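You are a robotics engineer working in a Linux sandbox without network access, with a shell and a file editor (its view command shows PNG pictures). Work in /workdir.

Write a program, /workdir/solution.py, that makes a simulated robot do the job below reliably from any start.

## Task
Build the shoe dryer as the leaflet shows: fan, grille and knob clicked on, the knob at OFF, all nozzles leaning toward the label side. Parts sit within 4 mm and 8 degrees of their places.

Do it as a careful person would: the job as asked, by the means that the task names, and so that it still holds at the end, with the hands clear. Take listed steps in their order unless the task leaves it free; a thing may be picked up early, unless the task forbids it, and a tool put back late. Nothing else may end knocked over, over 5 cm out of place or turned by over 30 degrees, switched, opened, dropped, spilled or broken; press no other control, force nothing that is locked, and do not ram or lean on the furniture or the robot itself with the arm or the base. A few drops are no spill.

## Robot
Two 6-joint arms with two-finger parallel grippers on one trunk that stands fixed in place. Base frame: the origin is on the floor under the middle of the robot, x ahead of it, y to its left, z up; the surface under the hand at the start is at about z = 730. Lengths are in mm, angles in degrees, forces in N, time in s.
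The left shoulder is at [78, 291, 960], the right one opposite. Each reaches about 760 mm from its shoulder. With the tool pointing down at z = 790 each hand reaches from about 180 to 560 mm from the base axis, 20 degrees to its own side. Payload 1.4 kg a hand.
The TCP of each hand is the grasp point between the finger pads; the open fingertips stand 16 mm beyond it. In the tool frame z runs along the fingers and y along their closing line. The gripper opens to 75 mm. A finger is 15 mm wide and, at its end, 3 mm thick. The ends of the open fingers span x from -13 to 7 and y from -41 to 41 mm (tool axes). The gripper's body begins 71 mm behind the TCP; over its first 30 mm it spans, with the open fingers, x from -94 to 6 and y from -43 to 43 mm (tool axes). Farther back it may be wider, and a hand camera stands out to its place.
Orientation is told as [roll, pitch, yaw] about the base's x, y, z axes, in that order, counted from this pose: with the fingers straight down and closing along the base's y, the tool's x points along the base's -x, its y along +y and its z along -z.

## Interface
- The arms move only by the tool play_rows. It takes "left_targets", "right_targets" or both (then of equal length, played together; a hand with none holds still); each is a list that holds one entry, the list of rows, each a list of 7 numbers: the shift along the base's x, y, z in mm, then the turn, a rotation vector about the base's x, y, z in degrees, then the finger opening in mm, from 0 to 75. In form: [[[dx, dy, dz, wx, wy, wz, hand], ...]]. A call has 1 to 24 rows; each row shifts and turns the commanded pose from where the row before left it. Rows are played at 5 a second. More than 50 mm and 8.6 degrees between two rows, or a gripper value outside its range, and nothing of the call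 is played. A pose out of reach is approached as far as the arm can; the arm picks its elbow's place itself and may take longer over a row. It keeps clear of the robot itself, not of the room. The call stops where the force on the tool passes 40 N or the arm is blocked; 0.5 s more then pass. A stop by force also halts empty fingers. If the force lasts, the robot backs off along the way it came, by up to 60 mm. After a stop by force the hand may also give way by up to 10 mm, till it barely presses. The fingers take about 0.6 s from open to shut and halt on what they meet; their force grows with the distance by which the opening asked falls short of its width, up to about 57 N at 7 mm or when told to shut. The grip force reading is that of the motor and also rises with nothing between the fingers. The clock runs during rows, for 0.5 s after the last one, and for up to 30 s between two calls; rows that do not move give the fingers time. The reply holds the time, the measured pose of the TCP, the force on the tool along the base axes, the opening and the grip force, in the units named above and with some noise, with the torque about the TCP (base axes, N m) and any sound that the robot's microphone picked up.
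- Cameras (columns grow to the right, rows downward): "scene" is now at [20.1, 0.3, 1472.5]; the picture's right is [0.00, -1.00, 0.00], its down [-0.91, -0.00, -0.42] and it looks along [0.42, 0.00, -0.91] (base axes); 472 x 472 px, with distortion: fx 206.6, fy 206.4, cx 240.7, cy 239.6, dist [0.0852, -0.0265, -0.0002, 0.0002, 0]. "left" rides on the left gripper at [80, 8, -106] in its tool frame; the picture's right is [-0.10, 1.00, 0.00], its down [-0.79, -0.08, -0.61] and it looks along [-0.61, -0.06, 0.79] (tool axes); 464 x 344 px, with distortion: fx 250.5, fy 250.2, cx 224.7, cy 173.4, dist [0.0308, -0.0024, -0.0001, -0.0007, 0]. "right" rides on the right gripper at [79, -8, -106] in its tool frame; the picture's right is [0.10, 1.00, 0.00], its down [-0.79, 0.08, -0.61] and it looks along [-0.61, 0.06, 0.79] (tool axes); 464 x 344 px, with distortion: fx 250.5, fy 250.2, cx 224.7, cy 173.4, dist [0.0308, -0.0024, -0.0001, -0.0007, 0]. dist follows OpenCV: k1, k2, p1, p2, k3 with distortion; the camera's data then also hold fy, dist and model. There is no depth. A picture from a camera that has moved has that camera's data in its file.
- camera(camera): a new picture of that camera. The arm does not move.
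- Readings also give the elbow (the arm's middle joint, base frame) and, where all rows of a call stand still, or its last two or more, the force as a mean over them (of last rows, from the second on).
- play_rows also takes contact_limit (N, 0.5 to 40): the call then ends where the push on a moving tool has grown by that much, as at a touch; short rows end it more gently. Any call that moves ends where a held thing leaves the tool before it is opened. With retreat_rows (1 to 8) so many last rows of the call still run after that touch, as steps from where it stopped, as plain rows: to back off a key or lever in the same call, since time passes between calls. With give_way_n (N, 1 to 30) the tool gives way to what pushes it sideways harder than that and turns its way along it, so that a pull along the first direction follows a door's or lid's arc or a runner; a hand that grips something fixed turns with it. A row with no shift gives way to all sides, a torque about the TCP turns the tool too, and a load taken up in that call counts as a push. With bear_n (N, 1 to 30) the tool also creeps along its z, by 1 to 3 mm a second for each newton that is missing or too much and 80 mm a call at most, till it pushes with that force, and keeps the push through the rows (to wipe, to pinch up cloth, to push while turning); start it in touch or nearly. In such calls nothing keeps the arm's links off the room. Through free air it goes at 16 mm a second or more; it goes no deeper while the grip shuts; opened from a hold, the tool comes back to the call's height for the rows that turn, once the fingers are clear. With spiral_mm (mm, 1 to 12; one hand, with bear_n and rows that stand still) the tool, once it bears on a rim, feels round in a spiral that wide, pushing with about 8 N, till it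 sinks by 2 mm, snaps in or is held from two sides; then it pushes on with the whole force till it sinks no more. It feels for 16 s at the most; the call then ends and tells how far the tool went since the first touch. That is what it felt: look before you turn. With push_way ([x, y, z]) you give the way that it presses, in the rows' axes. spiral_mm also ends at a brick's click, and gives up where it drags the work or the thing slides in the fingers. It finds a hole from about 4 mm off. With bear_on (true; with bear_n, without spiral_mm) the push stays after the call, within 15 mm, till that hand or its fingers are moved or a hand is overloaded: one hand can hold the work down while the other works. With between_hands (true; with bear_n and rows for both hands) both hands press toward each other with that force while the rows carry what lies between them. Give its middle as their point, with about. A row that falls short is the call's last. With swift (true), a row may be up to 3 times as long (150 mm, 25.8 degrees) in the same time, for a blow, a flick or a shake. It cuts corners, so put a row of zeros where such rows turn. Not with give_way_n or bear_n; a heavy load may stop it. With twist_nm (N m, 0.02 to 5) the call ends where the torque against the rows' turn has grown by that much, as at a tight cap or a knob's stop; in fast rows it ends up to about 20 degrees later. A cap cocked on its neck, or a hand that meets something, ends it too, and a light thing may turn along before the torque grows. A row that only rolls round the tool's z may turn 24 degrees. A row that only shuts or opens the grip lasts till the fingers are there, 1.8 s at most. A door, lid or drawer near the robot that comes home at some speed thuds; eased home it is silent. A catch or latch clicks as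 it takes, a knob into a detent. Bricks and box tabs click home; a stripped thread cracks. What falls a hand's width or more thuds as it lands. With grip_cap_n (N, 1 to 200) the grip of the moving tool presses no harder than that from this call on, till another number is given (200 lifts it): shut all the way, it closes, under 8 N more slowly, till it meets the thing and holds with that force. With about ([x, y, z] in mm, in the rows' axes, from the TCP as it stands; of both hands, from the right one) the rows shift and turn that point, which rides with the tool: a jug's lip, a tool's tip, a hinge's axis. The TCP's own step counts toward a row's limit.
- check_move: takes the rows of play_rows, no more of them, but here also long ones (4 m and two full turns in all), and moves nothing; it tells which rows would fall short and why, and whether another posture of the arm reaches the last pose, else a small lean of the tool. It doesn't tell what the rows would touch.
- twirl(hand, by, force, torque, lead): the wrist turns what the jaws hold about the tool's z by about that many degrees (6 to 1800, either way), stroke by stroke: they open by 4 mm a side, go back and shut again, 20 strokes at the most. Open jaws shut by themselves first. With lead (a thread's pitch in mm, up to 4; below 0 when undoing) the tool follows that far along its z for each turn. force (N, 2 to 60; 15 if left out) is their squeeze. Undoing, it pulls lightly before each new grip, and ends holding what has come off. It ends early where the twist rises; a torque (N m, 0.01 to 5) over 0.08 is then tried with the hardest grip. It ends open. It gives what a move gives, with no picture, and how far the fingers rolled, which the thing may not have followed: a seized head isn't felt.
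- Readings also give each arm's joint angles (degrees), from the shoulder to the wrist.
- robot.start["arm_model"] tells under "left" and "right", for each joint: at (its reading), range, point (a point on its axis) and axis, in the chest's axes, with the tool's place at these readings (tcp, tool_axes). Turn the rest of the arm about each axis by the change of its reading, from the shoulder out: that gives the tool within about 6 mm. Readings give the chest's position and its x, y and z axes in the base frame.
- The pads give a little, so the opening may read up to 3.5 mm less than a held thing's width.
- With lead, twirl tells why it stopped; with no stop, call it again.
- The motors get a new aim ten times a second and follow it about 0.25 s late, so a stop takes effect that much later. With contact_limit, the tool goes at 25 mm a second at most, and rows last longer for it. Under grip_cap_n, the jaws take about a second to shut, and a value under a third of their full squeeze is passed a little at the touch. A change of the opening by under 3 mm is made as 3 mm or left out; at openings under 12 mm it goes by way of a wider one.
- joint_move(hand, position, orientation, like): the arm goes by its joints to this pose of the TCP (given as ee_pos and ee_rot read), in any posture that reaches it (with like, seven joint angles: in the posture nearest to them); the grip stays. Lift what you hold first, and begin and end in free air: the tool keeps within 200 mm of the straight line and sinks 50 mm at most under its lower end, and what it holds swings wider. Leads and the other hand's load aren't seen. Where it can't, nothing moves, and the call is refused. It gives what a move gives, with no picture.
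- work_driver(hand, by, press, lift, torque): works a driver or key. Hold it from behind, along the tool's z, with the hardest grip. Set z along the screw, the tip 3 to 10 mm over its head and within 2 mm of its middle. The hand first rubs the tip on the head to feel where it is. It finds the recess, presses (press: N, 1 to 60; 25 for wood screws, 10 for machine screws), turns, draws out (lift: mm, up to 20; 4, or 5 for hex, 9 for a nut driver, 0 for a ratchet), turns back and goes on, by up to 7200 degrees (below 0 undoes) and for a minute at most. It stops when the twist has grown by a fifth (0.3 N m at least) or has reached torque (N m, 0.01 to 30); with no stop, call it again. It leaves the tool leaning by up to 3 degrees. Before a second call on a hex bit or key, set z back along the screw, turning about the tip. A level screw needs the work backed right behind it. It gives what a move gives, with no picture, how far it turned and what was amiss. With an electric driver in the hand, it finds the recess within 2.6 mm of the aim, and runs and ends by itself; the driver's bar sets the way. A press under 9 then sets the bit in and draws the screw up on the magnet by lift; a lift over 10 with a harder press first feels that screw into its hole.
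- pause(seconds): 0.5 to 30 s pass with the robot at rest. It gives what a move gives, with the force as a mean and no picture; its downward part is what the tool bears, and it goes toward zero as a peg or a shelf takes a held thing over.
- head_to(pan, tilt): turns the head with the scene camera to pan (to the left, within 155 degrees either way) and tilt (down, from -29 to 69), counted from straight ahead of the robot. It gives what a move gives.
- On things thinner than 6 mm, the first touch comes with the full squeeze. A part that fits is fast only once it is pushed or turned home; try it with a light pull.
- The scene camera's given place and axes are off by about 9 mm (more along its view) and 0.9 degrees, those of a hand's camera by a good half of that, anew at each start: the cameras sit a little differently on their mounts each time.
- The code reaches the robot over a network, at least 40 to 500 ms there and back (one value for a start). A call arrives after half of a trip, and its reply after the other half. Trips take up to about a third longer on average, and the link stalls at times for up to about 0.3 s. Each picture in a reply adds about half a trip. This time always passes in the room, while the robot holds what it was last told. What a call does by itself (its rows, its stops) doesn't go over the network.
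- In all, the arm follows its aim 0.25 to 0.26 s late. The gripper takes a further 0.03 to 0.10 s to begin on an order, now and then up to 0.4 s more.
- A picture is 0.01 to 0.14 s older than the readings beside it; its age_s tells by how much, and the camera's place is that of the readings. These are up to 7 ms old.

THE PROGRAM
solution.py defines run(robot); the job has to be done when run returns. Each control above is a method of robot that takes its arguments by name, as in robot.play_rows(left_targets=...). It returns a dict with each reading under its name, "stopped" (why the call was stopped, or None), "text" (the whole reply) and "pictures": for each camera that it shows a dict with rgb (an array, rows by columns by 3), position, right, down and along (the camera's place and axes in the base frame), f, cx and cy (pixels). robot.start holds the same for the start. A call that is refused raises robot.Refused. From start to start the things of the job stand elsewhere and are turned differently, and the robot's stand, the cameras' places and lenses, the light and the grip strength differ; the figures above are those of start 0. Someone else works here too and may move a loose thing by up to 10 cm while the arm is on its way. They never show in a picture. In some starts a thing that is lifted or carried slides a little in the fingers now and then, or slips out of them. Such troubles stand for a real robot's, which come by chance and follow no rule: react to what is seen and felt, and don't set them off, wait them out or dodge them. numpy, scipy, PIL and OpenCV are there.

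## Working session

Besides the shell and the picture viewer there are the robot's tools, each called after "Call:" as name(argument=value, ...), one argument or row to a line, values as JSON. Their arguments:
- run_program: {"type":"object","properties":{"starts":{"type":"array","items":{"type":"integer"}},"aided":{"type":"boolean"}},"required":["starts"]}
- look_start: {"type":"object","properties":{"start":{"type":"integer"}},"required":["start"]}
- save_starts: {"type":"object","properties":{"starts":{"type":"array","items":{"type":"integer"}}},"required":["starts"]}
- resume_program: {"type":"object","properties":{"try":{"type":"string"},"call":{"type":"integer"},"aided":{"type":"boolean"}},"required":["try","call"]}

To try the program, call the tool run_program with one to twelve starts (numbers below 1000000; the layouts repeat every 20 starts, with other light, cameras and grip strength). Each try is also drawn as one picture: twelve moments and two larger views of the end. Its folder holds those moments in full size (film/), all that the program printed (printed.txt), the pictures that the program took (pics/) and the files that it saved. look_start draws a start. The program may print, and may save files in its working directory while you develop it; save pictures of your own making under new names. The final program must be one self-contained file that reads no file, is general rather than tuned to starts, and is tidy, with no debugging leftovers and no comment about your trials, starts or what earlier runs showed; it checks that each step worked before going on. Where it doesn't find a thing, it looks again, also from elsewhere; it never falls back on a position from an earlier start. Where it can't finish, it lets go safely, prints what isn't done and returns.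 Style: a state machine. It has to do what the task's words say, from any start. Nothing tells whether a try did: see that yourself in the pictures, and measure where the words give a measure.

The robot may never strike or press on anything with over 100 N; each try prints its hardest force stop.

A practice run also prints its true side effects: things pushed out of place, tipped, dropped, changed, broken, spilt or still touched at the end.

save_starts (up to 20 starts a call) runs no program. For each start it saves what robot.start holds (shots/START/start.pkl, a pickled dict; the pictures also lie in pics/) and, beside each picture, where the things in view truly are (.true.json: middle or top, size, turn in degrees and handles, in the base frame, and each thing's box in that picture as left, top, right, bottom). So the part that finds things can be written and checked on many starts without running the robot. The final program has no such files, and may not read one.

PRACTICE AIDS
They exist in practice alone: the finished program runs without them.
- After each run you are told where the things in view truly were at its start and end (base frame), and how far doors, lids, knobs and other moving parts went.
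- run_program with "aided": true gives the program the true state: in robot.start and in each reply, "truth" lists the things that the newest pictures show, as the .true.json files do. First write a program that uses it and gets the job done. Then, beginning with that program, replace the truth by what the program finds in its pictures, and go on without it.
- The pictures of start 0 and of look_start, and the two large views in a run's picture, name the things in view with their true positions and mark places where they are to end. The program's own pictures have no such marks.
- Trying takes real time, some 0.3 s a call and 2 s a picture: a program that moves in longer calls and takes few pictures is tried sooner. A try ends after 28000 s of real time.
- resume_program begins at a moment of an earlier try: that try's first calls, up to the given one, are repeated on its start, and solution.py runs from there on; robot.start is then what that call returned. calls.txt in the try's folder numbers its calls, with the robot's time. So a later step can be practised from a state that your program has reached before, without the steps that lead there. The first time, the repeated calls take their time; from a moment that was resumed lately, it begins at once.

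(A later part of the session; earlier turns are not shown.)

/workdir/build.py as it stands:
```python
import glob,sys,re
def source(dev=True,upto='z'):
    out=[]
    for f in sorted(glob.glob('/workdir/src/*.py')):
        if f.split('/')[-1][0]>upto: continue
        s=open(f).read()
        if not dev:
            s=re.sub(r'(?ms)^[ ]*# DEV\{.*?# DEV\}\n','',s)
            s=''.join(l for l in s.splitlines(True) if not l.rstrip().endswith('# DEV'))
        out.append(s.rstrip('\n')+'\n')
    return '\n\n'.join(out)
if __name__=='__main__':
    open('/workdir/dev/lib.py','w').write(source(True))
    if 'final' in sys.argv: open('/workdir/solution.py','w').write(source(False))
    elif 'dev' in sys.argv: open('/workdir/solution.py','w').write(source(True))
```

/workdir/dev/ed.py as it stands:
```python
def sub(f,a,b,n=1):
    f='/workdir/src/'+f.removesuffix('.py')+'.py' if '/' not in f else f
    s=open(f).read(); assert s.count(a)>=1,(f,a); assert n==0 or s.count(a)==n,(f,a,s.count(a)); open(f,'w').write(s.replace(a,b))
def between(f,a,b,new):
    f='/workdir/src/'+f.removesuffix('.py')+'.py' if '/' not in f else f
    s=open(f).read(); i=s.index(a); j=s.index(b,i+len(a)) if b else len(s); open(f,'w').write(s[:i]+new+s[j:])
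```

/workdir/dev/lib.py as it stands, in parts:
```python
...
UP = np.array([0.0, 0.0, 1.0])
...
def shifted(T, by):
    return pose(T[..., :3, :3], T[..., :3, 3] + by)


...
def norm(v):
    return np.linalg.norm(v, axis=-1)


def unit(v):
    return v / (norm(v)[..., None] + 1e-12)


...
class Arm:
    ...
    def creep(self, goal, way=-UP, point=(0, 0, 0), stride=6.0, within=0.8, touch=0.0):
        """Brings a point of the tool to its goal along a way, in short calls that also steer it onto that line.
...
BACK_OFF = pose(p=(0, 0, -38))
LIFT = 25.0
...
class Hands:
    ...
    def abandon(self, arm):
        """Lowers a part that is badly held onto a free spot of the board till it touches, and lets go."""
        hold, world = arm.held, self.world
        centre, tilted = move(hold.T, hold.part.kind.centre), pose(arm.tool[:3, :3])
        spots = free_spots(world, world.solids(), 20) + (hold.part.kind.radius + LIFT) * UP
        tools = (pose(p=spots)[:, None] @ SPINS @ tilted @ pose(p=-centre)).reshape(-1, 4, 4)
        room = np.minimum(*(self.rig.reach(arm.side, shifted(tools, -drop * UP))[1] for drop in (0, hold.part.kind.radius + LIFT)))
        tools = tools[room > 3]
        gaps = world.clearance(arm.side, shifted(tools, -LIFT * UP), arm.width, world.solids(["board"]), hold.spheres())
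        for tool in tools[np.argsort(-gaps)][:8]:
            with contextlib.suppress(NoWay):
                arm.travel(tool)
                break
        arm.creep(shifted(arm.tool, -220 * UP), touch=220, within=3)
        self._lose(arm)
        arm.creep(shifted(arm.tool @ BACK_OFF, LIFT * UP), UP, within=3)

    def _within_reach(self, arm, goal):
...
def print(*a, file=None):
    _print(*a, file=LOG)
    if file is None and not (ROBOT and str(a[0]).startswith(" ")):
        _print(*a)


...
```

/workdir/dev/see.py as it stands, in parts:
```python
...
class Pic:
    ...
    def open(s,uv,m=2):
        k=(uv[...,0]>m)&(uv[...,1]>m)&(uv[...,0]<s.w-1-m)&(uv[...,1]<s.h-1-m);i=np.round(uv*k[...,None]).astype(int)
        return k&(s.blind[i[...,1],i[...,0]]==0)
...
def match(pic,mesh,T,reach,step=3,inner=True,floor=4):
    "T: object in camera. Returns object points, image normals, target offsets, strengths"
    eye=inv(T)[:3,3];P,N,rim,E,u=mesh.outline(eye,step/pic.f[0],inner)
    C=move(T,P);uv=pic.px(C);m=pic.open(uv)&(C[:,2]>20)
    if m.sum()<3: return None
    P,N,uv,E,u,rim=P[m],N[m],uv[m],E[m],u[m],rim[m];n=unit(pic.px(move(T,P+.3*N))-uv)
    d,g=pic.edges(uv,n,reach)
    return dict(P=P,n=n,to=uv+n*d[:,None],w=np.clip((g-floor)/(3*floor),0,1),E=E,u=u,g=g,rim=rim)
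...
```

```bash
cd /workdir && cat src/j_plan.py; sed -n 356,400p runs/044_start22/log.txt | grep "order" | tail -12
```

```text
# ---------------------------------------------------------------- choosing grips

BACK_OFF = pose(p=(0, 0, -38))
LIFT = 25.0
Leg = collections.namedtuple("Leg", "side grip width gap squeeze source target final cost")


def free_spots(world, solids, count):
    """Places on the board, well apart, that have the most room and lie at a handy distance."""
    spots = move(world.rig.place("board"), box(np.arange(-370, 371, 20), np.arange(-120, 121, 20), [BOARD_TOP]))
    standing = [solid for solid in solids if solid[2] is not FIXTURES["board"].hulls[0]]
    merit, chosen = world.room(spots[:, None] + 9 * UP, np.zeros(1), standing, floor=0) - abs(spots[:, 0] - 340) / 8, []
    while len(chosen) < count:
        chosen.append(spots[merit.argmax()])
        merit[norm(spots - chosen[-1]) < 75] -= 100
    return np.array(chosen)


class Route:
    """The cheapest chain of grips that takes a part to its goal, resting it on the board between them.

    Place 0 is where the part lies, place 1 its goal. A chain ends there, or at a fixed cost where
    the part is let fall flat. A hold replaces the first grip. Clearances are tested only for the
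    grips that the cheapest chain would use.
    """

    REGRIP = 7.0

    def __init__(self, world, part, goal, depth, hold=None, shunned=(), spare=False):
        self.world, self.kind, self.depth, self.hold = world, part.kind, depth, hold
        self.solids = world.solids([part])
        self.places = np.array([goal if hold else part.T, goal])
        self.place_costs, self.ends = np.array([np.inf, 0]), np.array([False, True])
        grips = part.kind.grips_at(self.places[0])
        grips = grips.joined(*(self._spare_grips(T) for T in self.places[bool(hold):] if spare), *([hold.grip()] if hold else []))
        self.grips, self.widths, self.gaps, self.squeezes, self.grip_costs = grips
        self.handles = self.kind.twins[:, None] @ self.grips
        self.costs = np.stack([self._reach_costs(T, True) for T in self.places])
        self.costs[1] += self._sight_costs()
        for side, tool in shunned:
            step = step_between(self.places[:, None, None] @ self.handles, tool)
            self.costs[:, :, list(SIDE).index(side)] += 4 * np.exp(-(norm(step * [1, 1, 1, 0.7, 0.7, 0.7]) / 20) ** 2)
        self.tested = np.zeros(self.costs.shape, bool)
        self.leg = self._search()
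        if self.leg is None or self.leg.cost > self.REGRIP + 2:
            self._add_resting_places()
            self.leg = self._search()

    def _spare_grips(self, place):
        """Some of the part's spare grips that an arm can take freely at a place."""
        spare, found = self.kind.spare_grips(), []
        spare = spare.only(move(place @ spare.tools, GUARDED[:8] * (1, 0.7, 1))[..., 2].min(1) > self.world.rig.level)
        for side in SIDE:
            tools = place @ spare.tools
            grips = spare.only(np.flatnonzero((self.world.rig.reach(side, tools)[1] > 3) & (tools[:, 2, 2] < 0.1))[:1500])
            if len(grips.tools):
                gaps = np.min([self.world.clearance(side, place @ grips.tools @ shift, grips.widths + grips.gaps, self.solids) - needed
                               for shift, needed in ((np.eye(4), 0.5), (BACK_OFF, 6))], 0)
                grips = self.kind.usable(grips.only(np.flatnonzero(gaps > 0)[:200]))
                found.append(grips.only(np.argsort(grips.costs + np.arange(len(grips.costs)) / 30)[:60]))
        return spare.only(slice(0)).joined(*found)

    def _reach_costs(self, place, allowed):
        """By twin, arm and grip: how awkward the arm's posture is at a place."""
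        costs = np.full((len(self.handles), 2, len(self.grips)), np.inf)
        tools = place @ self.handles
        allowed = allowed & (tools[..., 2, 2] < 0.1)
        for arm, side in enumerate(SIDE):
            q, room = self.world.rig.reach(side, tools[allowed])
            awkward = (np.maximum(14 - room, 0) / 9) ** 2 + (q[:, 4] / 70) ** 2 + (q[:, 5] / 130) ** 2
            costs[:, arm][allowed] = np.where(room > 3, awkward, np.inf)
        return costs

    def _sight_costs(self):
        """By arm and grip: how badly the hand's camera sees the part's underside meet its seat."""
        cameras = np.array([self.grips @ self.world.rig.mount[side] for side in SIDE])
        ray = move(inv(cameras), [[0, 0, -8.0]])[..., 0, :]
        off_axis, steep = angle_between(ray, UP), angle_between(cameras[..., :3, 3], UP)
        return 3 * ramp(off_axis, 22, 36) + 3 * ramp(steep, 30, 10) + 3 * ramp(steep, 65, 88)

    def _add_resting_places(self):
        world, kind, board = self.world, self.kind, self.world.rig.place("board")
        standing = [solid for solid in self.solids if solid[2] is not FIXTURES["board"].hulls[0]]
        chosen = free_spots(world, self.solids, 12)
        places, costs, place_costs, ends = [self.places], [self.costs], [self.place_costs], [self.ends]
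        spheres = gripper_spheres(self.widths + self.gaps)
        for number, rest in enumerate(kind.rests_like(-self.hold.T[2] if self.hold else self.places[0, 2])):
            lowest = [(move(rest @ handles, spheres[..., :3])[..., 2] - spheres[..., 3]).min(-1) for handles in self.handles]
            spins = len(kind.twins) > 4 and abs(rest[2, 2]) > 0.99
            tries = (pose(p=chosen)[:, None] @ SPINS[:1 if spins else None] @ rest).reshape(-1, 4, 4)
            skin = move(tries, kind.skin)
            gaps = world.room(skin, np.zeros(len(kind.skin)), standing, floor=0)
            fits = (gaps > 18) & (abs(move(inv(board), skin)[..., :2]) < BOARD_SIZE - 8).all((1, 2))
            places.append(tries[fits])
            costs += [self._reach_costs(T, np.array(lowest) > 2)[None] for T in tries[fits]]
            place_costs.append(self.REGRIP + 3 * (number > 0) + 6 * (number > 2) + 14 * (number > 4) + 2 * ramp(gaps[fits], 50, 18))
            ends.append(np.full(fits.sum(), number == len(kind.rests)))
        self.places, self.costs, self.place_costs, self.ends = map(np.concatenate, (places, costs, place_costs, ends))
        self.tested = np.concatenate([self.tested, np.zeros(self.costs[2:].shape, bool)])

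    def _test(self, place, through):
        """Adds the cost of tight clearance to the untested grips at a place that look best."""
        ranked = np.where(self.tested[place], np.inf, self.costs[place] + through)
        best = np.argsort(ranked, None)[:24]
        twins, arms, grips = np.unravel_index(best[np.isfinite(ranked.flat[best])], ranked.shape)
        lift, openings = (self.depth + LIFT, self.widths + RELEASE_GAP) if place == 1 else (LIFT, self.widths + self.gaps)
        for arm, side in enumerate(SIDE):
            twin, grip = twins[arms == arm], grips[arms == arm]
            if len(grip):
                tools = self.places[place] @ self.handles[twin, grip]
                tools = np.concatenate([tools, tools @ BACK_OFF, shifted(tools, lift * UP)])
                _, room = self.world.rig.reach(side, tools)
                gaps = self.world.clearance(side, tools, np.tile(openings[grip], 3), self.solids).reshape(3, -1)
                room = room.reshape(3, -1).min(0)
                held = bool(self.hold) & (grip == len(self.grips) - 1)
                free = (room > 1) & (gaps.min(0) > np.where(held, -2, 0.5)) & (gaps[1] > 6)
                eyes = (tools[len(grip):2 * len(grip)] @ self.world.rig.mount[side])[:, :3, 3]
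                top = move(self.places[place], self.kind.centre) + (8 + self.depth * (place == 1)) * UP
                tight = 2.2 * ramp(gaps.min(0), 9, 0) ** 2 + 3 * ramp(room, 10, 1) + 5 * ~self.world.in_sight(eyes, top, self.solids)
                self.costs[place, twin, arm, grip] += np.where(free, tight, np.inf)
                self.tested[place, twin, arm, grip] = True

    def _chain(self, via):
        """The cheapest chain as (place, arm, grip, next place) with its cost, and what each hold costs from there."""
        to_go = np.where(self.ends, self.place_costs, np.inf)
        for _ in range(4):
            holding = (via + to_go[:, None, None]).min(0)
            picking = via + self.grip_costs + holding
            to_go = self.place_costs + np.where(self.ends, 0, picking.min((1, 2)))
        if self.hold:
            arm = list(SIDE).index(self.hold.side)
            picking[0] = np.inf
            picking[0, arm, -1] = holding[arm, -1]
        chain, place, cost = [], 0, picking[0].min()
        while not self.ends[place] and np.isfinite(cost) and len(chain) < 6:
            arm, grip = np.unravel_index(picking[place].argmin(), picking[place].shape)
            chain.append((place, arm, grip, (via[:, arm, grip] + to_go).argmin()))
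            place = chain[-1][3]
        return chain, cost, holding

    def _search(self):
        via = self.costs.min(1)
        for _ in range(400):
            chain, cost, holding = self._chain(via)
            if not chain:
                return None
            stops = [(place, self.costs[place, :, arm, grip].argmin(), arm, grip)
                     for source, arm, grip, target in chain for place in (source, target)]
            untested = [stop for stop in stops[bool(self.hold):] if not self.tested[stop]]
            if not untested:
                (source, first, arm, grip), (target, second, _, _) = stops[:2]
                self.chain = [(list(SIDE)[a], np.round(self.places[p][:3, 3]).tolist(), round(float(angle_between(-(self.places[p] @ self.handles[t, g])[:3, 2], UP)))) for p, t, a, g in stops]  # DEV
                return Leg(list(SIDE)[arm], self.grips[grip], self.widths[grip], self.gaps[grip], self.squeezes[grip],
                           self.places[source] @ self.kind.twins[first], self.places[target] @ self.kind.twins[second], target == 1, cost)
            for place, _, arm, grip in untested:
                through = np.minimum(holding, cost) + self.grip_costs
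                through[arm, grip] = -100
                self._test(place, through)
                via[place] = self.costs[place].min(0)
        return None


def next_leg(*task):
    """The first leg of the cheapest route, with spare grips where the usual ones do badly."""
    routes = [Route(*task)]
    if routes[0].leg is None or routes[0].leg.cost > 2 * Route.REGRIP + 2:
        routes.append(Route(*task, spare=True))
    CHAINS[:] = [(round(float(route.leg.cost), 1), route.chain) if route.leg else None for route in routes]  # DEV
    return min((route.leg for route in routes if route.leg), key=lambda leg: leg.cost, default=None)


CHAINS = []  # DEV
      order 35.9 [0 0 0] [-0.3 -0.1 38.6] [-0.8 -1.3 -0.4] 
      order 31.5 [0 0 0] [ 1.5  1.1 38.7] [-0.7  0.3  1.5] 
      order 27.7 [0 0 0] [-1.9 -0.7 31. ] [1.5 0.5 0.3] 
      order 23.7 [0 0 0] [-0.4 -0.9 30.4] [-1.1 -0.6  0.6] 
      order 19.7 [0 0 0] [ 0.8  0.9 26.7] [-0.4 -1.  -0.6] 
      order 16.0 [0 0 0] [ 0.4 -0.5 23.1] [ 1.  -0.3 -0.2] 
      order 12.9 [0 0 0] [ 0.5 -0.  21. ] [0.8 0.5 0.7] 
      order 9.9 [0 0 0] [ 1.5  0.3 18.9] [ 0.2 -0.3  0.5] 
      order 6.9 [0 0 0] [ 1.5  0.3 16. ] [-0.1  0.4  0.8] 
      order 3.9 [0 0 0] [ 1.4  0.4 13. ] [-0.5 -0.2  0.5] 
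      order 0.9 [0 0 0] [ 1.5  1.2 10.5] [ 0.3 -0.9 -0.1] 
      order -2.1 [0 0 0] [1.4 1.2 8.2] [ 0.2 -0.3  1.3] 
```

```bash
cd /workdir && cat src/l_job.py
```

```text
# ---------------------------------------------------------------- the state machine

State = enum.Enum("State", "CALIBRATE FIND CHOOSE PICK CARRY PUT_DOWN INSERT CHECK RECOVER INSPECT LET_GO WITHDRAW DONE")


class Job:
    """Each state is a method of the same name that returns the next state; a setback leads to RECOVER."""

    SETBACKS_PER_SEAT = 18
    SETBACKS_IN_ALL = 50
    SETBACKS_IN_ALL = int(open('/workdir/dev/setbacks.txt').read())  # DEV

    def __init__(self, robot):
        self.rng = np.random.default_rng(0)
        self.rig = Rig(robot.start)
        self.world = World(self.rig)
        self.arms = {side: Arm(robot, self.world, side, self.rng) for side in SIDE}
        self.eyes = Eyes(robot, self.world, self.arms, self.rng)
        self.hands = Hands(self.world, self.arms, self.eyes)
        self.refused = robot.Refused
        self.steps = leaflet_steps()
        self.seats = [seat for step in self.steps for seat in step]
        self.world.parts = [Part(kind) for kind in KINDS for seat in self.seats if seat.kind is kind]
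        self.state, self.setbacks, self.calibrated, self.searches = State.CALIBRATE, 0, False, 0
        self.seat = self.part = self.leg = None
        self.pictures, self.shunned = [], []

    def run(self):
        while self.state is not State.DONE:
            note(self)  # DEV
            try:
                self.state = getattr(self, self.state.name.lower())()
            except (Setback, self.refused) as setback:
                print(f"{self.state.name}: {setback}")
                self.setbacks += 1
                self.state = self.after_setback()
        for seat in self.seats:
            if seat.part is None:
                print(f"Not done: a {seat.kind.name} is not fitted.")
            elif seat.askew:
                print(f"Not done: the {seat.kind.name} has clicked on, but looks askew.")

    def after_setback(self):
        if self.setbacks <= self.SETBACKS_IN_ALL:
            return self.state if self.state in (State.LET_GO, State.WITHDRAW) else State.RECOVER
        return State.LET_GO if self.setbacks <= self.SETBACKS_IN_ALL + 5 else State.DONE

    @property
    def busy_arm(self):
        return next((arm for arm in self.arms.values() if arm.held), None)

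    def lost_parts(self):
        return [part for part in self.world.parts if part.T is None and not (self.busy_arm and self.busy_arm.held.part is part)]

    def park(self):
        for arm in self.arms.values():
            arm.park()

    def overview(self):
        """With both arms out of the way, sees whether the base and the loose parts are where they were."""
        self.park()
        picture = self.eyes.shoot("scene")
        if self.eyes.learn(picture)["base"] is False:
            print('  base lost', picture.notes)  # DEV
            self.eyes.find_base(picture)
        self.eyes.miss_parts(picture)
        return picture

    def calibrate(self):
        self.park()
        picture, found = self.eyes.find_fixtures()
        if not (found["base"] and found["board"]):
            self.eyes.robot.head_to(pan=float(self.rng.uniform(-15, 15)), tilt=float(self.rng.uniform(55, 68)))
            raise Setback("the base and the board are not seen")
        self.pictures = []
        for side, arm in self.arms.items():
            arm.set_opening(FULL_OPENING)
            pictures = self.eyes.survey(side)
            arm.park()
            if len(pictures) < 4:
                raise Setback(f"the {side} camera is not calibrated")
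            self.pictures += pictures
        self.eyes.review([*self.pictures, picture])
        self.calibrated = True
        return State.FIND

    def find(self):
        """Looks from near at everything that could be a lost part; the hands keep high meanwhile."""
        self.world.unknown_below = self.rig.level + 150
        self.searches += 1
        rough = Search(self.eyes, [*self.pictures, self.overview()])
        for arm in self.arms.values():
            arm.set_opening(FULL_OPENING)
        lost = self.lost_parts()
        self.world.unknown_below = self.rig.level + 15 + 2 * max((part.kind.radius for part in lost), default=0)
        targets = [part.last_seen for part in lost if part.last_seen is not None]
        for colour in Search.COLOURS:
            count = sum(part.kind.colour == colour for part in lost)
            targets += list(rough.spots(colour, 55, count + min(count, 2)))
        if self.searches > 1:
            targets += list(self.rng.permutation(move(self.rig.place("board"), box((-400, -220, 220, 400), (-90, 80, 220), [20])))[:6])
        print('  targets', np.round(targets).astype(int).tolist(), file=LOG)  # DEV
        self.pictures = self.eyes.scan(np.reshape(targets, (-1, 3)))
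        search = Search(self.eyes, [*self.pictures, self.overview()])
        dump(self, search.pictures)  # DEV
        for seat in self.seats:
            self.find_in_seat(seat, search)
        for part in self.lost_parts():
            search.locate(part, 0.64 - 0.1 * self.searches)
            part.last_seen = None
            if part.kind is KNOB and part.T is not None:
                self.eyes.orient_knob(part, self.pictures)
        self.pictures = []
        if self.lost_parts() and self.searches < 3:
            return State.FIND
        self.world.unknown_below, self.searches = 0, 0
        return State.CHOOSE

    def find_in_seat(self, seat, search):
        """Sees whether a lost part is in a seat; unless it was pressed home there, it will be fitted anew."""
        part = next((part for part in self.lost_parts() if part.kind is seat.kind), None)
        if part and seat.part is None and seat.setbacks + seat.pressed:
            home = self.rig.place("base") @ seat.T
            quality, T = self.eyes.fit_loose(part.kind, home, search.pictures, resting=False)
            print('    in seat', part.kind.name, round(quality, 2), step_between(home, T).round(1), file=LOG)  # DEV
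            if quality > 0.6 and part.kind.same(T, home, 9, 20):
                search.settle(part, with_line(T, search.pictures)[0] if part.kind is KNOB else T)
                part.last_seen = None
                if seat.pressed and self.sits_right(seat, part):
                    self.accept(seat, part)

    def choose(self):
        """Chooses the next seat of the leaflet's present step, a part for it, and a grip."""
        self.leg = None
        self.overview()
        seats = next(([seat for seat in step if seat.part is None] for step in self.steps if not all(seat.part for seat in step)), [])
        if any(part.last_seen is not None for part in self.lost_parts()):
            raise Setback("a part is no longer where it was")
        if not seats:
            return State.INSPECT
        base, options = self.rig.place("base"), []
        for seat in seats:
            loose = [part for part in self.world.parts if part.kind is seat.kind and part.T is not None and part.fitted is None]
            alike = [other for other in seats if other.kind is seat.kind]
            loose.sort(key=lambda part: part.centre[1])
            alike.sort(key=lambda other: (base @ other.T)[1, 3])
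            crossed = [len(loose) > 1 and rank != alike.index(seat) for rank in range(len(loose))]
            options += [(seat.setbacks // 3 + cross - (base @ seat.T)[0, 3] / 1000, seat, part) for part, cross in zip(loose, crossed)]
        for _, seat, part in sorted(options, key=lambda option: option[0]):
            if seat.setbacks < self.SETBACKS_PER_SEAT:
                self.leg = next_leg(self.world, part, base @ seat.T, seat.depth, None, self.shunned)
                print('  ', seat.kind.name, CHAINS)  # DEV
                if self.leg:
                    self.seat, self.part = seat, part
                    return State.PICK
        for part in {part for _, _, part in options}:
            part.lose()
        self.setbacks += 10
        return State.FIND if self.setbacks < self.SETBACKS_IN_ALL else State.LET_GO

    def pick(self):
        self.hands.pick(self.part, self.leg)
        return State.CARRY

    def carry(self):
        """Decides, for the grip as it really is, whether the part goes home or is first put down."""
        arm, seat = self.busy_arm, self.seat
        leg = next_leg(self.world, self.part, self.rig.place("base") @ seat.T, seat.depth, arm.held, self.shunned)
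        print('   carry', CHAINS, file=LOG)  # DEV
        if leg is None or seat.setbacks >= self.SETBACKS_PER_SEAT or not seat.ready:
            self.hands.abandon(arm)
            raise Setback(f"there is no way on with the {self.part.kind.name} in this grip")
        self.leg = leg
        return State.INSERT if self.leg.final else State.PUT_DOWN

    def put_down(self):
        self.seat.setbacks += 1
        self.hands.put_down(self.busy_arm, self.leg.target)
        return State.CHOOSE

    def insert(self):
        self.hands.insert(self.busy_arm, self.seat, self.leg.target)
        return State.CHECK

    def check(self):
        """Sees whether the part sits right. What has clicked on stays on; the fan cannot be told from its dark well."""
        part, seat = self.part, self.seat
        if seat.clicked or seat.kind is FAN:
            self.accept(seat, part)
        there = seat.kind is not FAN and self.look_at_seat(self.arms[self.leg.side])
        right = there and self.sits_right(seat, part)
        if part.seat:
            seat.askew = there and not right
        elif not there:
            part.lose()
            raise Setback(f"the {part.kind.name} has not stayed in its seat")
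        elif not right:
            raise Setback(f"the {part.kind.name} does not sit right")
        self.accept(seat, part)
        self.shunned = []
        return State.CHOOSE

    def look_at_seat(self, arm):
        """Fits the part that was just let go of; in doubt, again from farther off. Tells whether it is there."""
        part = self.part

        def look(*doubt):
            picture = self.eyes.shoot(arm.side)
            self.eyes.learn(picture, ["base"])
            return self.eyes.refit(picture, part, *doubt)

        there = look(1, 1, 2, 2, 2, 2)
        if not (there and self.sits_right(self.seat, part)):
            part.T = self.rig.place("base") @ self.seat.nearest(inv(self.rig.place("base")) @ part.T)
            if arm.go_view(part.centre, (200, 300), lambda postures, _: norm(postures - arm.joints), (30, 60), [part, "base"]):
                return look(2, 2, 3, 2, 2, 3)
        return there

    def sits_right(self, seat, part):
        seen = inv(self.rig.place("base")) @ part.T
        ideal = seat.nearest(seen)
        shift = move(seen, part.kind.centre) - move(ideal, part.kind.centre)
        print('   seated', part.kind.name, shift.round(1), step_between(ideal, seen)[3:].round(1))  # DEV
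        return norm(shift * (1, 1, 0.75)) < 3.8 and norm(step_between(ideal, seen)[3:]) < 6 and seat.ready

    def accept(self, seat, part):
        """Counts a part as fitted."""
        seat.part, part.seat, part.fitted = part, seat, seat.nearest(inv(self.rig.place("base")) @ part.T)
        self.world.carry_fitted()

    def recover(self):
        if not self.calibrated:
            return State.CALIBRATE
        if self.leg:
            self.seat.setbacks += 1
            self.shunned.append((self.leg.side, (self.leg.target if self.busy_arm else self.leg.source) @ self.leg.grip))
        if self.busy_arm:
            self.hands.check_hold(self.busy_arm, *JOLTED)
            return State.CARRY
        self.leg = None
        if any(part.last_seen is not None for part in self.lost_parts()):
            return State.FIND
        return State.CHOOSE

    def inspect(self):
        """Looks the dryer over from both sides; a part that is seen to be out of its seat is fitted again."""
        middle = move(self.rig.place("base"), (0, 0, 120))
        shown = [seat for seat in self.seats if seat.kind not in (FAN, FILTER)]
        faults = collections.Counter()
        for side, arm in self.arms.items():
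            arm.set_opening(FULL_OPENING)
            if arm.go_view(middle, (280, 420), lambda postures, _: norm(postures - arm.joints), (30, 60), ["base", *self.world.parts]):
                picture = self.eyes.shoot(side)
                self.eyes.learn(picture, ["base"])
                for seat in shown:
                    seen, share = coverage(picture, seat.kind, seat.part.T, self.eyes.screens(picture, [seat.part]))
                    print('    inspect', seat.kind.name, round(seen, 2), round(share, 2), file=LOG)  # DEV
                    faults[seat] += (seen > 0.5) * (1 if share < 0.5 else -1)
            arm.park()
        for seat in shown:
            if faults[seat] > 0:
                seat.part.lose()
        if not all(seat.part for seat in shown):
            raise Setback("a part has left its seat")
        return State.LET_GO

    def let_go(self):
        arm = self.busy_arm
        if arm:
            self.hands.check_hold(arm, *JOLTED)
            self.hands.abandon(arm)
        return State.WITHDRAW

    def withdraw(self):
        self.park()
        return State.DONE


def run(robot):
    robot = Counted(robot)  # DEV
    if resumed(robot): return  # DEV
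    Job(robot).run()
```

```bash
cd /workdir && n=$(grep -n "met something" runs/044_start26/log.txt | head -1 | cut -d: -f1); grep -n "RECOVER" runs/044_start26/log.txt; sed -n 352,400p runs/044_start26/log.txt | cut -c1-140; grep -n "RECOVER" runs/044_start30/log.txt
```

```text
163:256 RECOVER 388.4
375:456 RECOVER 651.9
      creep 8.7 [-1.2  1.2  0. ] [0.3 0.2 0.1] 0.0 [ 0.7 -1.8  0.3]
      creep 2.0 [-0.7  0.7  0. ] [0.4 0.3 0.1] 0.0 [ 0.2 -0.8 -0.3]
    hold [(76, 108), (76, 108)] [ 0.1  0.   0.3 -0.1 -0.1 -0. ] -0.11
444 CARRY 637.0
   carry [(0.4, [('left', [464.0, 110.0, 800.0], 0), ('left', [464.0, 110.0, 800.0], 0)])]
444 INSERT 637.0
    hold [(60, 108), (61, 108), (62, 108)] [-0.1 -0.   0.2 -0.  -0.5  0. ] -0.27
    base [(True, 'base', 293, 0.89, 1.82, 2.22)]
    seen 290 0.89 [ 0.1 -0.   0.1  0.   0.1  0. ]
    shot 028 hover
      creep 18.4 [ 2.4 -1.5  0. ] [ 4.3  5.5 -0. ] 0.0 [-9.9  5.  -2.9]
      creep 4.3 [-18.6   8.    0. ] [ 2.2  4.1 -0.5] 0.0 [-2.9  0.6 -0.9]
      creep 0.0 [-3.5  1.6  0. ] [ 0.3  0.7 -0.4] -1.5 [-5.6  2.3 -2. ]
      order 11.9 [0 0 0] [-2.6  1.4 14.3] [ 2.2 -0.2 -1.6] 
      order 9.4 [0 0 0] [ 4.4 -2.5 14.8] [-5.5  2.7 -1.8] 
      order 6.4 [0 0 0] [-3.8  1.1 12.8] [ 6.4 -3.5 -0.2] 
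      order 5.4 [0 0 0] [-4.6  1.6 15.9] [-3.6  2.1 -0.2] 
    seen 209 0.98 [ 0.9 -1.   0.6  0.1  0.2 -0.1]
    shot 029 hover
    servo [-5.4  2.6 15.4]
  stopped left 651.9 stopped in row 3 (left hand): the arm was blocked; the commanded pose 
      order 1.3 [0 0 0] [10.7 -4.5  5.1] [ 3.1 -0.7  0.7] 
INSERT: the part met something
456 RECOVER 651.9
    hold [(22, 106), (23, 107), (23, 107), (23, 106)] [-0.6  0.   0.1  0.3  2.4 -0.1] -0.02
457 CARRY 651.9
   carry [(0.6, [('left', [464.0, 110.0, 800.0], 2), ('left', [464.0, 110.0, 800.0], 2)])]
457 INSERT 651.9
    hold [(46, 107), (47, 107), (47, 107)] [ 0.1 -0.1 -0.   0.1  0.3  0. ] 0.13
    base [(False, 'base', 227, 0.74, 49.67, 2.07), (True, 'base', 223, 0.82, 2.23, 10.45)]
    seen 237 0.84 [-0.1 -0.1 -0.   0.1 -0.1  0. ]
    shot 030 hover
      creep 4.0 [ 7.1 -1.7  0. ] [ 0.2 -0.4 -0. ] 4.0 [-7.2  2.1 -1. ]
      creep 4.0 [-0.7  0.2  0. ] [ 0.5  0.3 -0.1] 6.2 [ 0.6 -0.3  0.4]
      creep 2.2 [-1.5  0.8  0. ] [ 0.6  0.4 -0.2] 0.0 [ 2.  -1.3 -1.5]
      creep 0.0 [ 2.2 -1.4  0. ] [ 0.3 -0.2 -0.2] 1.5 [-3.1  1.3 -0.4]
    hold [(41, 107), (41, 109), (41, 110), (40, 107)] [ 0.1 -0.  -0.1 -0.   0.1  0. ] 0.11
    base [(True, 'base', 249, 0.81, 1.13, 1.1)]
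    seen 251 0.81 [-0.1 -0.  -0.3  0.  -0.1 -0. ]
    shot 031 hover
      creep 11.6 [2.  0.2 0. ] [-2.2  6.  -0. ] 0.0 [-4.2  1.7 -0.3]
      creep 4.1 [-1.7  0.8  0. ] [-0.4  0.2 -0.4] 0.0 [ 8.8 -3.1  0.3]
      order 16.6 [0 0 0] [-0.8  0.1 15.9] [-0.2  0.3  0. ] 
      order 12.6 [0 0 0] [ 1.2 -0.2 15.3] [0.5 0.  0. ] 
      order 9.1 [0 0 0] [-0.6  0.4 10.3] [ 0.2 -1.4  0.4] 
      order 9.1 [0 0 0] [-0.3  0.3 10.4] [ 3.1 -1.6  0.6] 
    seen 222 0.73 [ 1.1 -0.5  0.6 -0.2 -0.  -0. ]
    shot 032 hover
    servo [-1.5  0.8  9.5]
561:589 RECOVER 846.4
702:720 RECOVER 1022.6
1079:1047 RECOVER 1477.9
```

```bash
cd /workdir && sed -n 1,141p src/h_arm.py; grep -n "^ *4[45][0-9] " runs/044_start26/calls.txt | cut -c1-220
```

```text
# ---------------------------------------------------------------- moving an arm


class Setback(Exception):
    """A step did not work; the state machine decides what to do next."""


class NoWay(Setback):
    """No free path was found, and nothing has moved."""


PARKED = np.array([42.0, -4.0, 96.0, 70.0, 0.0, 0.0])


class Arm:
    """Moves one arm to true poses, through the calibration and round the obstacles."""

    def __init__(self, robot, world, side, rng):
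        self.robot, self.world, self.rig, self.side, self.rng = robot, world, world.rig, side, rng
        self.reply, self.opening = robot.start, FULL_OPENING
        self.held = None

    @property
    def joints(self):
        return inverse(self.side, read_pose(self.reply, self.side))

    @property
    def tool(self):
        return self.rig.tool(self.side, self.joints)

    @property
    def width(self):
        return self.reply[self.side + "_grip_width"]

    @property
    def force(self):
        return np.array(self.reply[self.side + "_ft_force"])

    def play(self, steps, **options):
        """Plays steps of shift and turn at the present opening; tells why they were cut short, if so."""
        rows = [[*map(float, step), float(self.opening)] for step in steps]
        for first in range(0, len(rows), 24):
            self.reply = self.robot.play_rows(**{self.side + "_targets": [rows[first:first + 24]]}, **options)
            if self.reply["stopped"]:
                print('  stopped', self.side, self.reply["time_s"], self.reply["stopped"][:70])  # DEV
                return self.reply["stopped"]
        return None

    def follow(self, tools, pace, rest=1, **options):
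        """Goes through true tool poses in rows of at most pace mm, then rests for some rows."""
        poses = np.concatenate([read_pose(self.reply, self.side)[None], forward(self.side, self.rig.aim(self.side, tools))])
        steps = step_between(poses[:-1], poses[1:])
        marks = np.r_[0, np.cumsum(np.maximum(norm(steps[:, :3]) / pace, norm(steps[:, 3:]) / min(7.5, pace / 3)))]
        at = np.linspace(0, marks[-1], int(marks[-1]) + 2)
        i = np.clip(np.searchsorted(marks, at) - 1, 0, len(steps) - 1)
        poses = stepped(poses[i], steps[i] * ((at - marks[i]) / (np.diff(marks)[i] + 1e-9))[:, None])
        return self.play([*step_between(poses[:-1], poses[1:]), *np.zeros((rest, 6))], **options)

    def glide(self, goal, pace=15, **options):
        """Moves the tool in a straight line."""
        start = self.tool
        step = step_between(start, goal)
        shares = np.linspace(0, 1, int(norm(step) / 15) + 2)[1:, None]
        return self.follow(stepped(start, shares * step), pace, **options)

    def creep(self, goal, way=-UP, point=(0, 0, 0), stride=6.0, within=0.8, touch=0.0):
        """Brings a point of the tool to its goal along a way, in short calls that also steer it onto that line.

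        Friction makes each reversal of a joint uncertain, so it never backs up and leaves small turns alone.
        A touch ends it; that is a setback unless it comes within the given distance of the goal.
        """
        spare, wound, bearing = 3, 0.0, -np.inf
        for _ in range(40):
            tool = self.tool
            error = move(goal, point) - move(tool, point)
            ahead, askew = max(error @ way, 0), norm(step_between(tool, goal)[3:]) > 0.8
            across = error - (error @ way) * way
            if ahead < 0.8:
                spare -= 1
                if spare < 0 or (norm(across) < within and not askew):
                    return
            R, advance = (goal if askew else tool)[:3, :3], min(ahead, stride)
            stopped = self.follow(pose(R, move(tool, point) + across + advance * way - R @ point)[None], 10)
            gained = (move(self.tool, point) - move(tool, point)) @ way
            wound += advance - gained
            if gained > 0.75 * advance > 1:
                wound, bearing = 0.0, self.force @ way
            print('      creep', round(float(ahead), 1), across.round(1), step_between(tool, goal)[3:].round(1), round(float(wound), 1), self.force, file=LOG)  # DEV
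            if stopped or wound > 14 or (wound > 2.5 and bearing - self.force @ way > 3.5):
                if not stopped:
                    self.follow(shifted(self.tool, -wound * way)[None], 10)
                if stopped or ahead - gained > touch:
                    raise Setback("the hand met something")
                return

    def travel(self, goal, skip=()):
        """Goes to a tool pose along a planned path, the last stretch slowly and from a new reading."""
        load = None if self.held is None else self.held.spheres()
        width = self.opening if self.held is None else self.width
        end = self.rig.aim(self.side, goal)
        path = plan_path(self.world, self.side, self.joints, end, width, self.world.solids(skip), load, self.rng)
        if path is None:
            raise NoWay("no free path")
        tools = self.rig.tool(self.side, path[1:])
        for stretch, pace in ((tools[:-4], 42 if self.held is None else 30), (tools[-4:], 18)):
            stopped = len(stretch) and self.follow(stretch, pace)
            if stopped:
                raise Setback("a move was stopped: " + str(stopped))

    def park(self):
        goal = PARKED * [SIDE[self.side], 1, 1, 1, 1, 1]
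        if abs(self.joints - goal).max() > 8:
            self.travel(self.rig.tool(self.side, goal))

    def set_opening(self, opening, rows=2, **options):
        self.opening = float(np.clip(opening, 0, FULL_OPENING))
        self.play(np.zeros((rows, 6)), **options)

    def viewpoints(self, target, distances, dips, count=2500):
        """Random reachable tool poses whose camera shows the target clear of the fingers."""
        uniform = functools.partial(self.rng.uniform, size=count)
        way = rz(uniform(-180, 180)) @ ry(uniform(*dips))
        facing = way @ rx(uniform(-75, 75)) @ np.array([[0, 0, 1], [1, 0, 0], [0, 1, 0.0]]) @ rx(uniform(-19, -11))
        cameras = pose(facing, target - way[..., 0] * uniform(*distances)[:, None])
        tools = cameras @ inv(self.rig.mount[self.side])
        postures, room = self.rig.reach(self.side, tools)
        good = room > 6
        return tools[good], postures[good], cameras[good]

    def go_view(self, target, distances, cost, dips=(35, 88), skip=()):
        """Travels to the free viewpoint that costs least; tells whether there was one."""
        tools, postures, cameras = self.viewpoints(target, distances, dips)
        solids, sights = self.world.solids(), self.world.solids(skip)
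        order = np.argsort(cost(postures, cameras))[:400]
        for chunk in np.split(order, np.arange(16, len(order), 16)) if len(order) else ():
            free = np.minimum(self.world.clearance(self.side, tools[chunk], FULL_OPENING, solids), self.world.headroom(tools[chunk])) > 25
            for i in chunk[free & self.world.in_sight(cameras[chunk, :3, 3], target, sights)][:2]:
                with contextlib.suppress(NoWay):
                    self.travel(tools[i])
                    return True
        return False
440:440 634.1 s play_rows
441:441 635.1 s play_rows
442:442 636.0 s play_rows
443:443 637.0 s play_rows
444:444 637.0 s camera
445:445 639.8 s play_rows
446:446 641.0 s play_rows
447:447 641.0 s camera
448:448 643.2 s play_rows
449:449 644.4 s play_rows
450:450 645.3 s play_rows
451:451 646.5 s play_rows
452:452 647.6 s play_rows
453:453 648.8 s play_rows
454:454 650.0 s play_rows
455:455 650.0 s camera
456:456 651.9 s play_rows
457:457 651.9 s camera
458:458 656.8 s play_rows
459:459 658.1 s play_rows
```

```bash
cd /workdir && cat > /tmp/osc.py <<'E'
import re,glob,numpy as np
for f in sorted(glob.glob('/workdir/runs/04[1-4]*/log.txt')):
    L=open(f).read().split('\n');jumps=[];n=0;cre=[]
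    for i,(a,b) in enumerate(zip(L,L[1:])):
        ma,mb=(re.match(r'\s+order \S+ \[0 0 0\] \[(.*?)\]',x) for x in (a,b))
        if ma and mb:
            n+=1;d=np.array(mb[1].split(),float)-np.array(ma[1].split(),float)
            if np.hypot(*d[:2])>5.5: jumps.append((i+2,round(np.hypot(*d[:2]),1)))
        ma,mb=(re.match(r'\s+creep (\S+) \[(.*?)\]',x) for x in (a,b))
        if ma and mb and float(mb[1])<=float(ma[1]):
            d=np.linalg.norm(np.array(mb[2].split(),float))
            if d>7: cre.append((i+2,round(d,1)))
    print(f[14:25],n,[(a,float(b)) for a,b in jumps],[(a,float(b)) for a,b in cre])
E
python3 /tmp/osc.py; for n in 561 702 1079; do sed -n "$((n-12)),$((n+3))p" runs/044_start30/log.txt | cut -c1-140; echo; done
```

```text
041_start20 151 [] []
041_start21 597 [(421, 7.3), (777, 6.0), (893, 5.5), (1031, 5.5), (1422, 17.0), (1439, 5.8), (1474, 27.7)] [(1815, 7.1)]
041_start22 0 [] []
041_start23 169 [(265, 20.7), (266, 7.0)] [(223, 10.8), (581, 9.3)]
041_start25 177 [] []
041_start27 209 [] [(979, 7.3)]
042_start22 0 [] []
042_start23 152 [(361, 6.7)] [(562, 10.2)]
042_start28 223 [(413, 6.0), (414, 6.3), (490, 6.0), (491, 6.0), (492, 5.5)] [(923, 9.7), (924, 7.2), (1028, 7.6)]
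042_start30 146 [] []
042_start33 50 [(122, 6.3), (124, 8.9)] []
042_start36 150 [] [(781, 8.0)]
043_start28 0 [] []
044_start22 268 [] [(1068, 13.8)]
044_start26 201 [(139, 7.3), (141, 10.4), (366, 8.0), (367, 9.0)] [(151, 17.7), (363, 20.2)]
044_start30 151 [] []
044_start31 175 [] []
044_start33 166 [(406, 5.8), (407, 6.1), (413, 5.5), (493, 6.6)] [(1047, 8.5)]
044_start37 212 [] [(104, 22.4), (212, 12.1), (705, 7.9), (1111, 8.6), (1323, 7.1), (1411, 10.2)]
      creep 5.6 [-0.4  0.2 -0. ] [ 0.1 -0.3  0.3] 0.0 [-0.3  0.1 -0.3]
581 CHECK 834.2
    refit short tube True 76 0.6 [-0.8  0.3 -1.2  0.4 -0.4  0.1] -0.26
    shot 043 short tube
   seated short tube [-0.   0.9 -0.5] [ 0.2  0.2 -0.6]
   seated short tube [-0.   0.9 -0.5] [ 0.2  0.2 -0.6]
582 CHOOSE 834.2
   short tube [(4.2, [('right', [681.0, -342.0, 749.0], 21), ('right', [448.0, -136.0, 785.0], 70)])]
585 PICK 840.3
    refit short tube False 93 0.08 [ 2.9 -9.   5.5  2.3 -7.2 -5.6] 0.03
    shot 044 short tube
PICK: the short tube is not where it was
589 RECOVER 846.4
589 FIND 846.4
  targets [[644, -343, 748], [700, -355, 742], [775, -365, 742]]
    in seat short tube 0.0 [ 0.3 -0.   0.   3.3 -1.6  0.2]

      creep 20.7 [ 0.4 -0.3  0.1] [-0.2 -0.5  0.1] 0.0 [ 0.4  0.3 -1. ]
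      creep 14.8 [-1.   0.1 -0.2] [-0.2 -0.4  0.1] 0.0 [ 1.1 -0.2 -0.6]
      creep 7.1 [-0.9 -0.4 -0.2] [-0.1 -0.2  0.1] 0.0 [-4.1  2.1 -2.7]
      creep 1.5 [ 0.6 -0.5  0.1] [-0.1 -0.4  0.1] 0.0 [-0.1  1.6 -1. ]
717 CHECK 1020.7
    refit small nozzle True 53 0.66 [ 2.  -2.3 -1.7 -2.6 -5.7 -0.8] -0.03
    shot 054 small nozzle
   seated small nozzle [-1.3  0.7 -1.6] [ 5.7 -2.8 -0.2]
    refit small nozzle True 47 0.81 [ 2.2 -2.   2.  -5.8 -5.4 -0.3] 0.05
    shot 055 small nozzle
   seated small nozzle [-1.  -0.5  0.7] [ 5.4 -5.7 -0.3]
CHECK: the small nozzle does not sit right
720 RECOVER 1022.6
720 CHOOSE 1022.6
   small nozzle [(1.0, [('right', [449.0, 77.0, 848.0], 36), ('right', [447.0, 79.0, 846.0], 30)])]
723 PICK 1027.3

      order -5.6 [0 0 0] [0.8 0.5 0.3] [0.8 0.  1.6] 
      order -8.6 [0 0 0] [ 1.1  2.  -0. ] [-0.1 -1.   2.9] 
      order -0.0 [ 0.   0.  -1.5] [ 0.3 -0.1  0.2] [ 0.2  0.4 -0.7] 
      creep 34.9 [2.2 2.3 8.3] [ 1.5 -1.4  0. ] 0.0 [ 0.8  1.9 -0.2]
      creep 28.6 [1.  0.8 3.1] [ 0.5 -0.6 -0.1] 0.0 [ 0.5  0.6 -0.8]
      creep 23.5 [ 0.6 -0.9 -1.2] [ 0.2 -0.3  0. ] 0.0 [ 0.8  0.9 -1.3]
      creep 17.4 [0.1 0.5 1.3] [ 0.5 -0.7  0.2] 0.0 [ 0.  -0.2 -1.7]
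      creep 10.4 [0.4 0.1 0.8] [ 0.  -0.1  0.1] 0.0 [ 0.7  0.4 -1.4]
      creep 5.4 [-0.4 -0.  -0.6] [-0.   0.   0.2] 0.0 [ 0.   0.6 -1.9]
    refit large nozzle False 105 0.39 [ 9.3 -9.2 -0.4 -0.3 -2.6 18.3] -0.01
    shot 082 large nozzle
PUT_DOWN: the large nozzle is not where it was
1047 RECOVER 1477.9
1047 FIND 1477.9
  targets [[332, 40, 755], [335, 50, 752], [300, -20, 752]]
    in seat large nozzle 0.0 [ 1.7  0.3  0.7 -0.8  2.1 -1.9]
```

```bash
cd /workdir; sed -n 1412,1424p runs/041_start21/log.txt | cut -c1-120; echo; sed -n 1466,1476p runs/041_start21/log.txt | cut -c1-120; echo; sed -n 255,268p runs/041_start23/log.txt | cut -c1-120; echo; sed -n 128,153p runs/044_start26/log.txt | cut -c1-120; echo; sed -n 98,106p runs/044_start37/log.txt | cut -c1-120
```

```text
      order 5.8 [ 0.  0. -5.] [ 4.1 -1.5  5.8] [ 3.4 -0.2  1.1] 
      order 5.8 [ 0.  0. -8.] [ 3.9 -0.6  5.2] [0.8 0.5 7.2] 
      order 5.2 [  0.   0. -11.] [2.7 0.7 4.2] [ 0.6  0.  10.4] 
      order 4.2 [  0.   0. -14.] [2.1 2.3 3.5] [ 1.8 -1.4 12.1] 
      order 3.5 [  0.   0. -18.] [2.2 2.6 3.5] [ 0.9 -0.5 13.8] 
   try (0, 1.6) False [2.2 2.6 3.5] 18.0
      order 3.5 [ -0.   -0.  -12.3] [ 3.6 -0.5  5. ] [-2.1  2.  10.7] 
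      order 5.0 [-0.  -0.  -6.7] [ 4.9 -0.9  5.5] [-4.3  1.8  7.6] 
      order 5.5 [-0. -0. -1.] [ 5.7 -1.4  6.3] [-8.7  2.1  5. ] 
      order 11.3 [0 0 0] [ 5.9 -1.6  6.5] [-3.   0.3  0. ] 
      order 16.3 [0 0 0] [21.4 -8.7 26.1] [ 0.3 -0.4 -0.7] 
    hold 96 0.5 [0.47, 0.47, 0.49] [-0.1  0.   0.1  0.1 -0.1  0.3] -0.07
    base [(True, 'base', 104, 0.88, 0.36, 2.03)]

      order 7.2 [  0.   0. -11.] [-2.   4.4  2.4] [2.9 1.9 5.1] 
      order 2.4 [  0.   0. -14.] [-2.6  5.   1.8] [1.1 0.4 6.9] 
      order 1.8 [  0.   0. -18.] [-2.7  5.   1.8] [0.6 0.3 9. ] 
   try (0, -1.6) False [-2.7  5.   1.8] 18.0
      order 1.8 [ -0.   -0.  -12.3] [-1.   2.7  2.9] [-3.6  1.9  8.4] 
      order 2.9 [-0.  -0.  -6.7] [0.8 2.7 3.3] [-5.3  1.5  9.1] 
      order 3.3 [-0. -0. -1.] [1.6 1.9 4. ] [-8.6  3.2  6.2] 
      order 9.0 [0 0 0] [1.8 1.8 4.3] [-7.   2.9  1.4] 
      order 14.0 [0 0 0] [ 26.3 -11.2  32.3] [-0.4 -0.4 -1. ] 
      creep 15.0 [0. 0. 0.] [0. 0. 0.] 0.0 [ 2.2 -2.8 -1.9]
      creep 7.5 [-4.5  2.2  0. ] [ 0.7  1.1 -0.1] 0.0 [-0.4 -0.7 -0.4]

      order 20.6 [0 0 0] [-2.3  1.   8.1] [0.  0.1 0.6] 
      order 17.6 [0 0 0] [-2.3  1.1  7.9] [ 0.4 -0.3  0.7] 
      order 7.9 [-2.3  1.9 -2. ] [-3.1  1.9  6.4] [-0.6  1.2  3.5] 
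      order 6.4 [-3.1  2.6 -3. ] [-2.1  3.   6. ] [ 2.8 -2.7  3.4] 
      order 6.0 [-1.9  1.6 -3. ] [ 16.8 -14.8   3. ] [ 7.2 -5.7  6.5] 
      order 3.0 [ 0.  0. -5.] [ 19.9 -16.9   3.2] [-1.9  1.4  3.9] 
   try (0, 1.8) False [ 19.9 -16.9   3.2] 5.0
      order 3.2 [-0. -0. -1.] [ 21.3 -17.9   4.1] [-1.  -0.1  2.7] 
      order 9.1 [0 0 0] [ 21.7 -18.    5.6] [-2.1  0.9 -1.1] 
      order 14.1 [0 0 0] [ 22.9 -18.3   8.5] [ 2.4 -2.1 -0.5] 
      order 19.1 [0 0 0] [ 6.2 -6.  14.6] [ 3.8 -2.3  1. ] 
      order 24.1 [0 0 0] [ 1.1 -1.2 18. ] [-0.9  0.6 -0.4] 
      order 29.1 [0 0 0] [ 0.1 -0.  22.1] [-1.7  0.2 -0.3] 
      order 34.1 [0 0 0] [-0.   0.1 25.5] [-0.3 -0.2 -1.1] 

      order 14.0 [ 0.   0.  -1.5] [-0.9 -0.7 13.9] [ 0.7 -2.2 -1.2] 
      order 13.9 [ 0.   0.  -1.5] [-0.8 -0.8 14.2] [-0.8 -3.2 -1.5] 
      stir 1.4 [-0.3 -0.2 14.1] [ 1.2 -3.1  0.8]
      order 14.1 [ 0.  0. -5.] [-1.8 -0.1 12.6] [ 2.3 -4.3 -0.5] 
   try (0, 0) False [-1.8 -0.1 12.6] 5.0
      order 12.6 [-0. -0. -1.] [-0.4 -0.2 13.9] [ 1.1 -2.7 -0.9] 
      order 18.9 [0 0 0] [ 0.5  0.5 18.9] [ 0.7 -2.1 -1.1] 
      order 23.9 [0 0 0] [ 0.3  1.2 23.4] [ 1.5 -1.2 -1. ] 
      order 28.9 [0 0 0] [ 0.4  1.2 28.8] [ 1.6 -2.  -1.2] 
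      order 33.9 [0 0 0] [-1.6  3.  32.6] [ 1.  -1.5 -2.3] 
      order 38.9 [0 0 0] [-3.   3.9 35.8] [ 0.5 -0.7 -0.2] 
      order 43.9 [0 0 0] [-8.9  8.2 37. ] [-0.6  0.4 -0.8] 
      order 48.9 [0 0 0] [-8.6  9.1 42.1] [ 2.6 -1.4 -1.6] 
      order 53.9 [0 0 0] [-0.6  2.4 52.5] [-1.9  1.1  0.8] 
    hold [(-3, 30), (-2, 16), (-2, 31), (-1, 14)] [-0.  -0.  -0.   0.1  0.  -0. ] -0.01
    shot 011 not held
      creep 220.0 [0. 0. 0.] [0. 0. 0.] 0.0 [0.5 0.5 0. ]
      creep 213.7 [0.4 0.  0. ] [ 0.   0.  -0.1] 0.0 [ 0.  -0.4  0.1]
      creep 207.8 [-0.2 -0.1  0. ] [-0.  -0.1 -0.2] 0.0 [ 1.  -0.9  0.9]
      creep 201.6 [-0.2  0.2  0. ] [ 0.1 -0.  -0.2] 0.0 [ 0.4 -0.3  0.8]
      creep 195.4 [ 0.5 -0.2  0. ] [-0.  -0.1 -0.2] 0.0 [-0.3 -0.7  1.5]
      creep 189.3 [-0.3  0.5  0. ] [ 0.1 -0.  -0.2] 0.0 [1.2 0.2 0.5]
      creep 183.6 [-0.3  0.2  0. ] [ 0.1 -0.  -0.2] 5.5 [-0.7 -0.3  4.6]
      creep 58.6 [-15.5   8.6   0. ] [0. 0. 0.] 5.2 [0.8 0.1 0.3]
      creep 57.8 [ 0.5 -1.9  0. ] [-0.5 -0.3  0.2] 7.2 [ 0.2 -0.1 -1.3]
      creep 53.9 [ 1.4 -1.7  0. ] [-0.8 -0.5  0.2] 0.0 [-0.5  0.8 -1.7]

      creep 220.0 [0. 0. 0.] [0. 0. 0.] 0.0 [-0.4  0.   1.4]
      creep 214.1 [-0.3  0.6  0. ] [0.  0.1 0. ] 0.0 [ 0.2 -0.1  1.1]
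      creep 207.2 [ 0.1 -0.3  0. ] [-0.1 -0.  -0.1] 0.0 [ 0.2  0.9 -0.4]
      creep 200.8 [ 0.3 -0.1  0. ] [-0.2 -0.1 -0.1] 0.0 [0.  0.5 1.4]
      creep 194.7 [-0.4  0.1  0. ] [-0.1 -0.  -0.1] 0.0 [0.2 1.  0.9]
      creep 189.9 [-0.2  0.6  0. ] [0.  0.1 0. ] 5.1 [-1.8  1.3  5.9]
      creep 55.7 [-19.5  11.1   0. ] [0. 0. 0.] 3.3 [ 0.9 -1.1 -0.3]
      creep 53.0 [ 2.4 -2.2  0. ] [-0.5 -0.6  0. ] 0.0 [ 0.8 -0.8 -2. ]
      creep 46.0 [0.3 0.2 0. ] [ 0.1  0.2 -0.1] 0.0 [-0.2 -0.3 -0.8]
```

```bash
cd /workdir/dev && cat > /tmp/e1.py <<'E'
from ed import *
sub('k_hands','''        arm.creep(shifted(arm.tool @ BACK_OFF, LIFT * UP), UP, within=3)
''','''        clear = shifted(arm.tool @ BACK_OFF, LIFT * UP)
        arm.creep(clear, unit((clear - arm.tool)[:3, 3]), within=3)
''')
E
PYTHONPATH=. python3 /tmp/e1.py && cd .. && python3 build.py dev && cat dev/resume.txt dev/experiment.txt dev/setbacks.txt
```

```text
30
```

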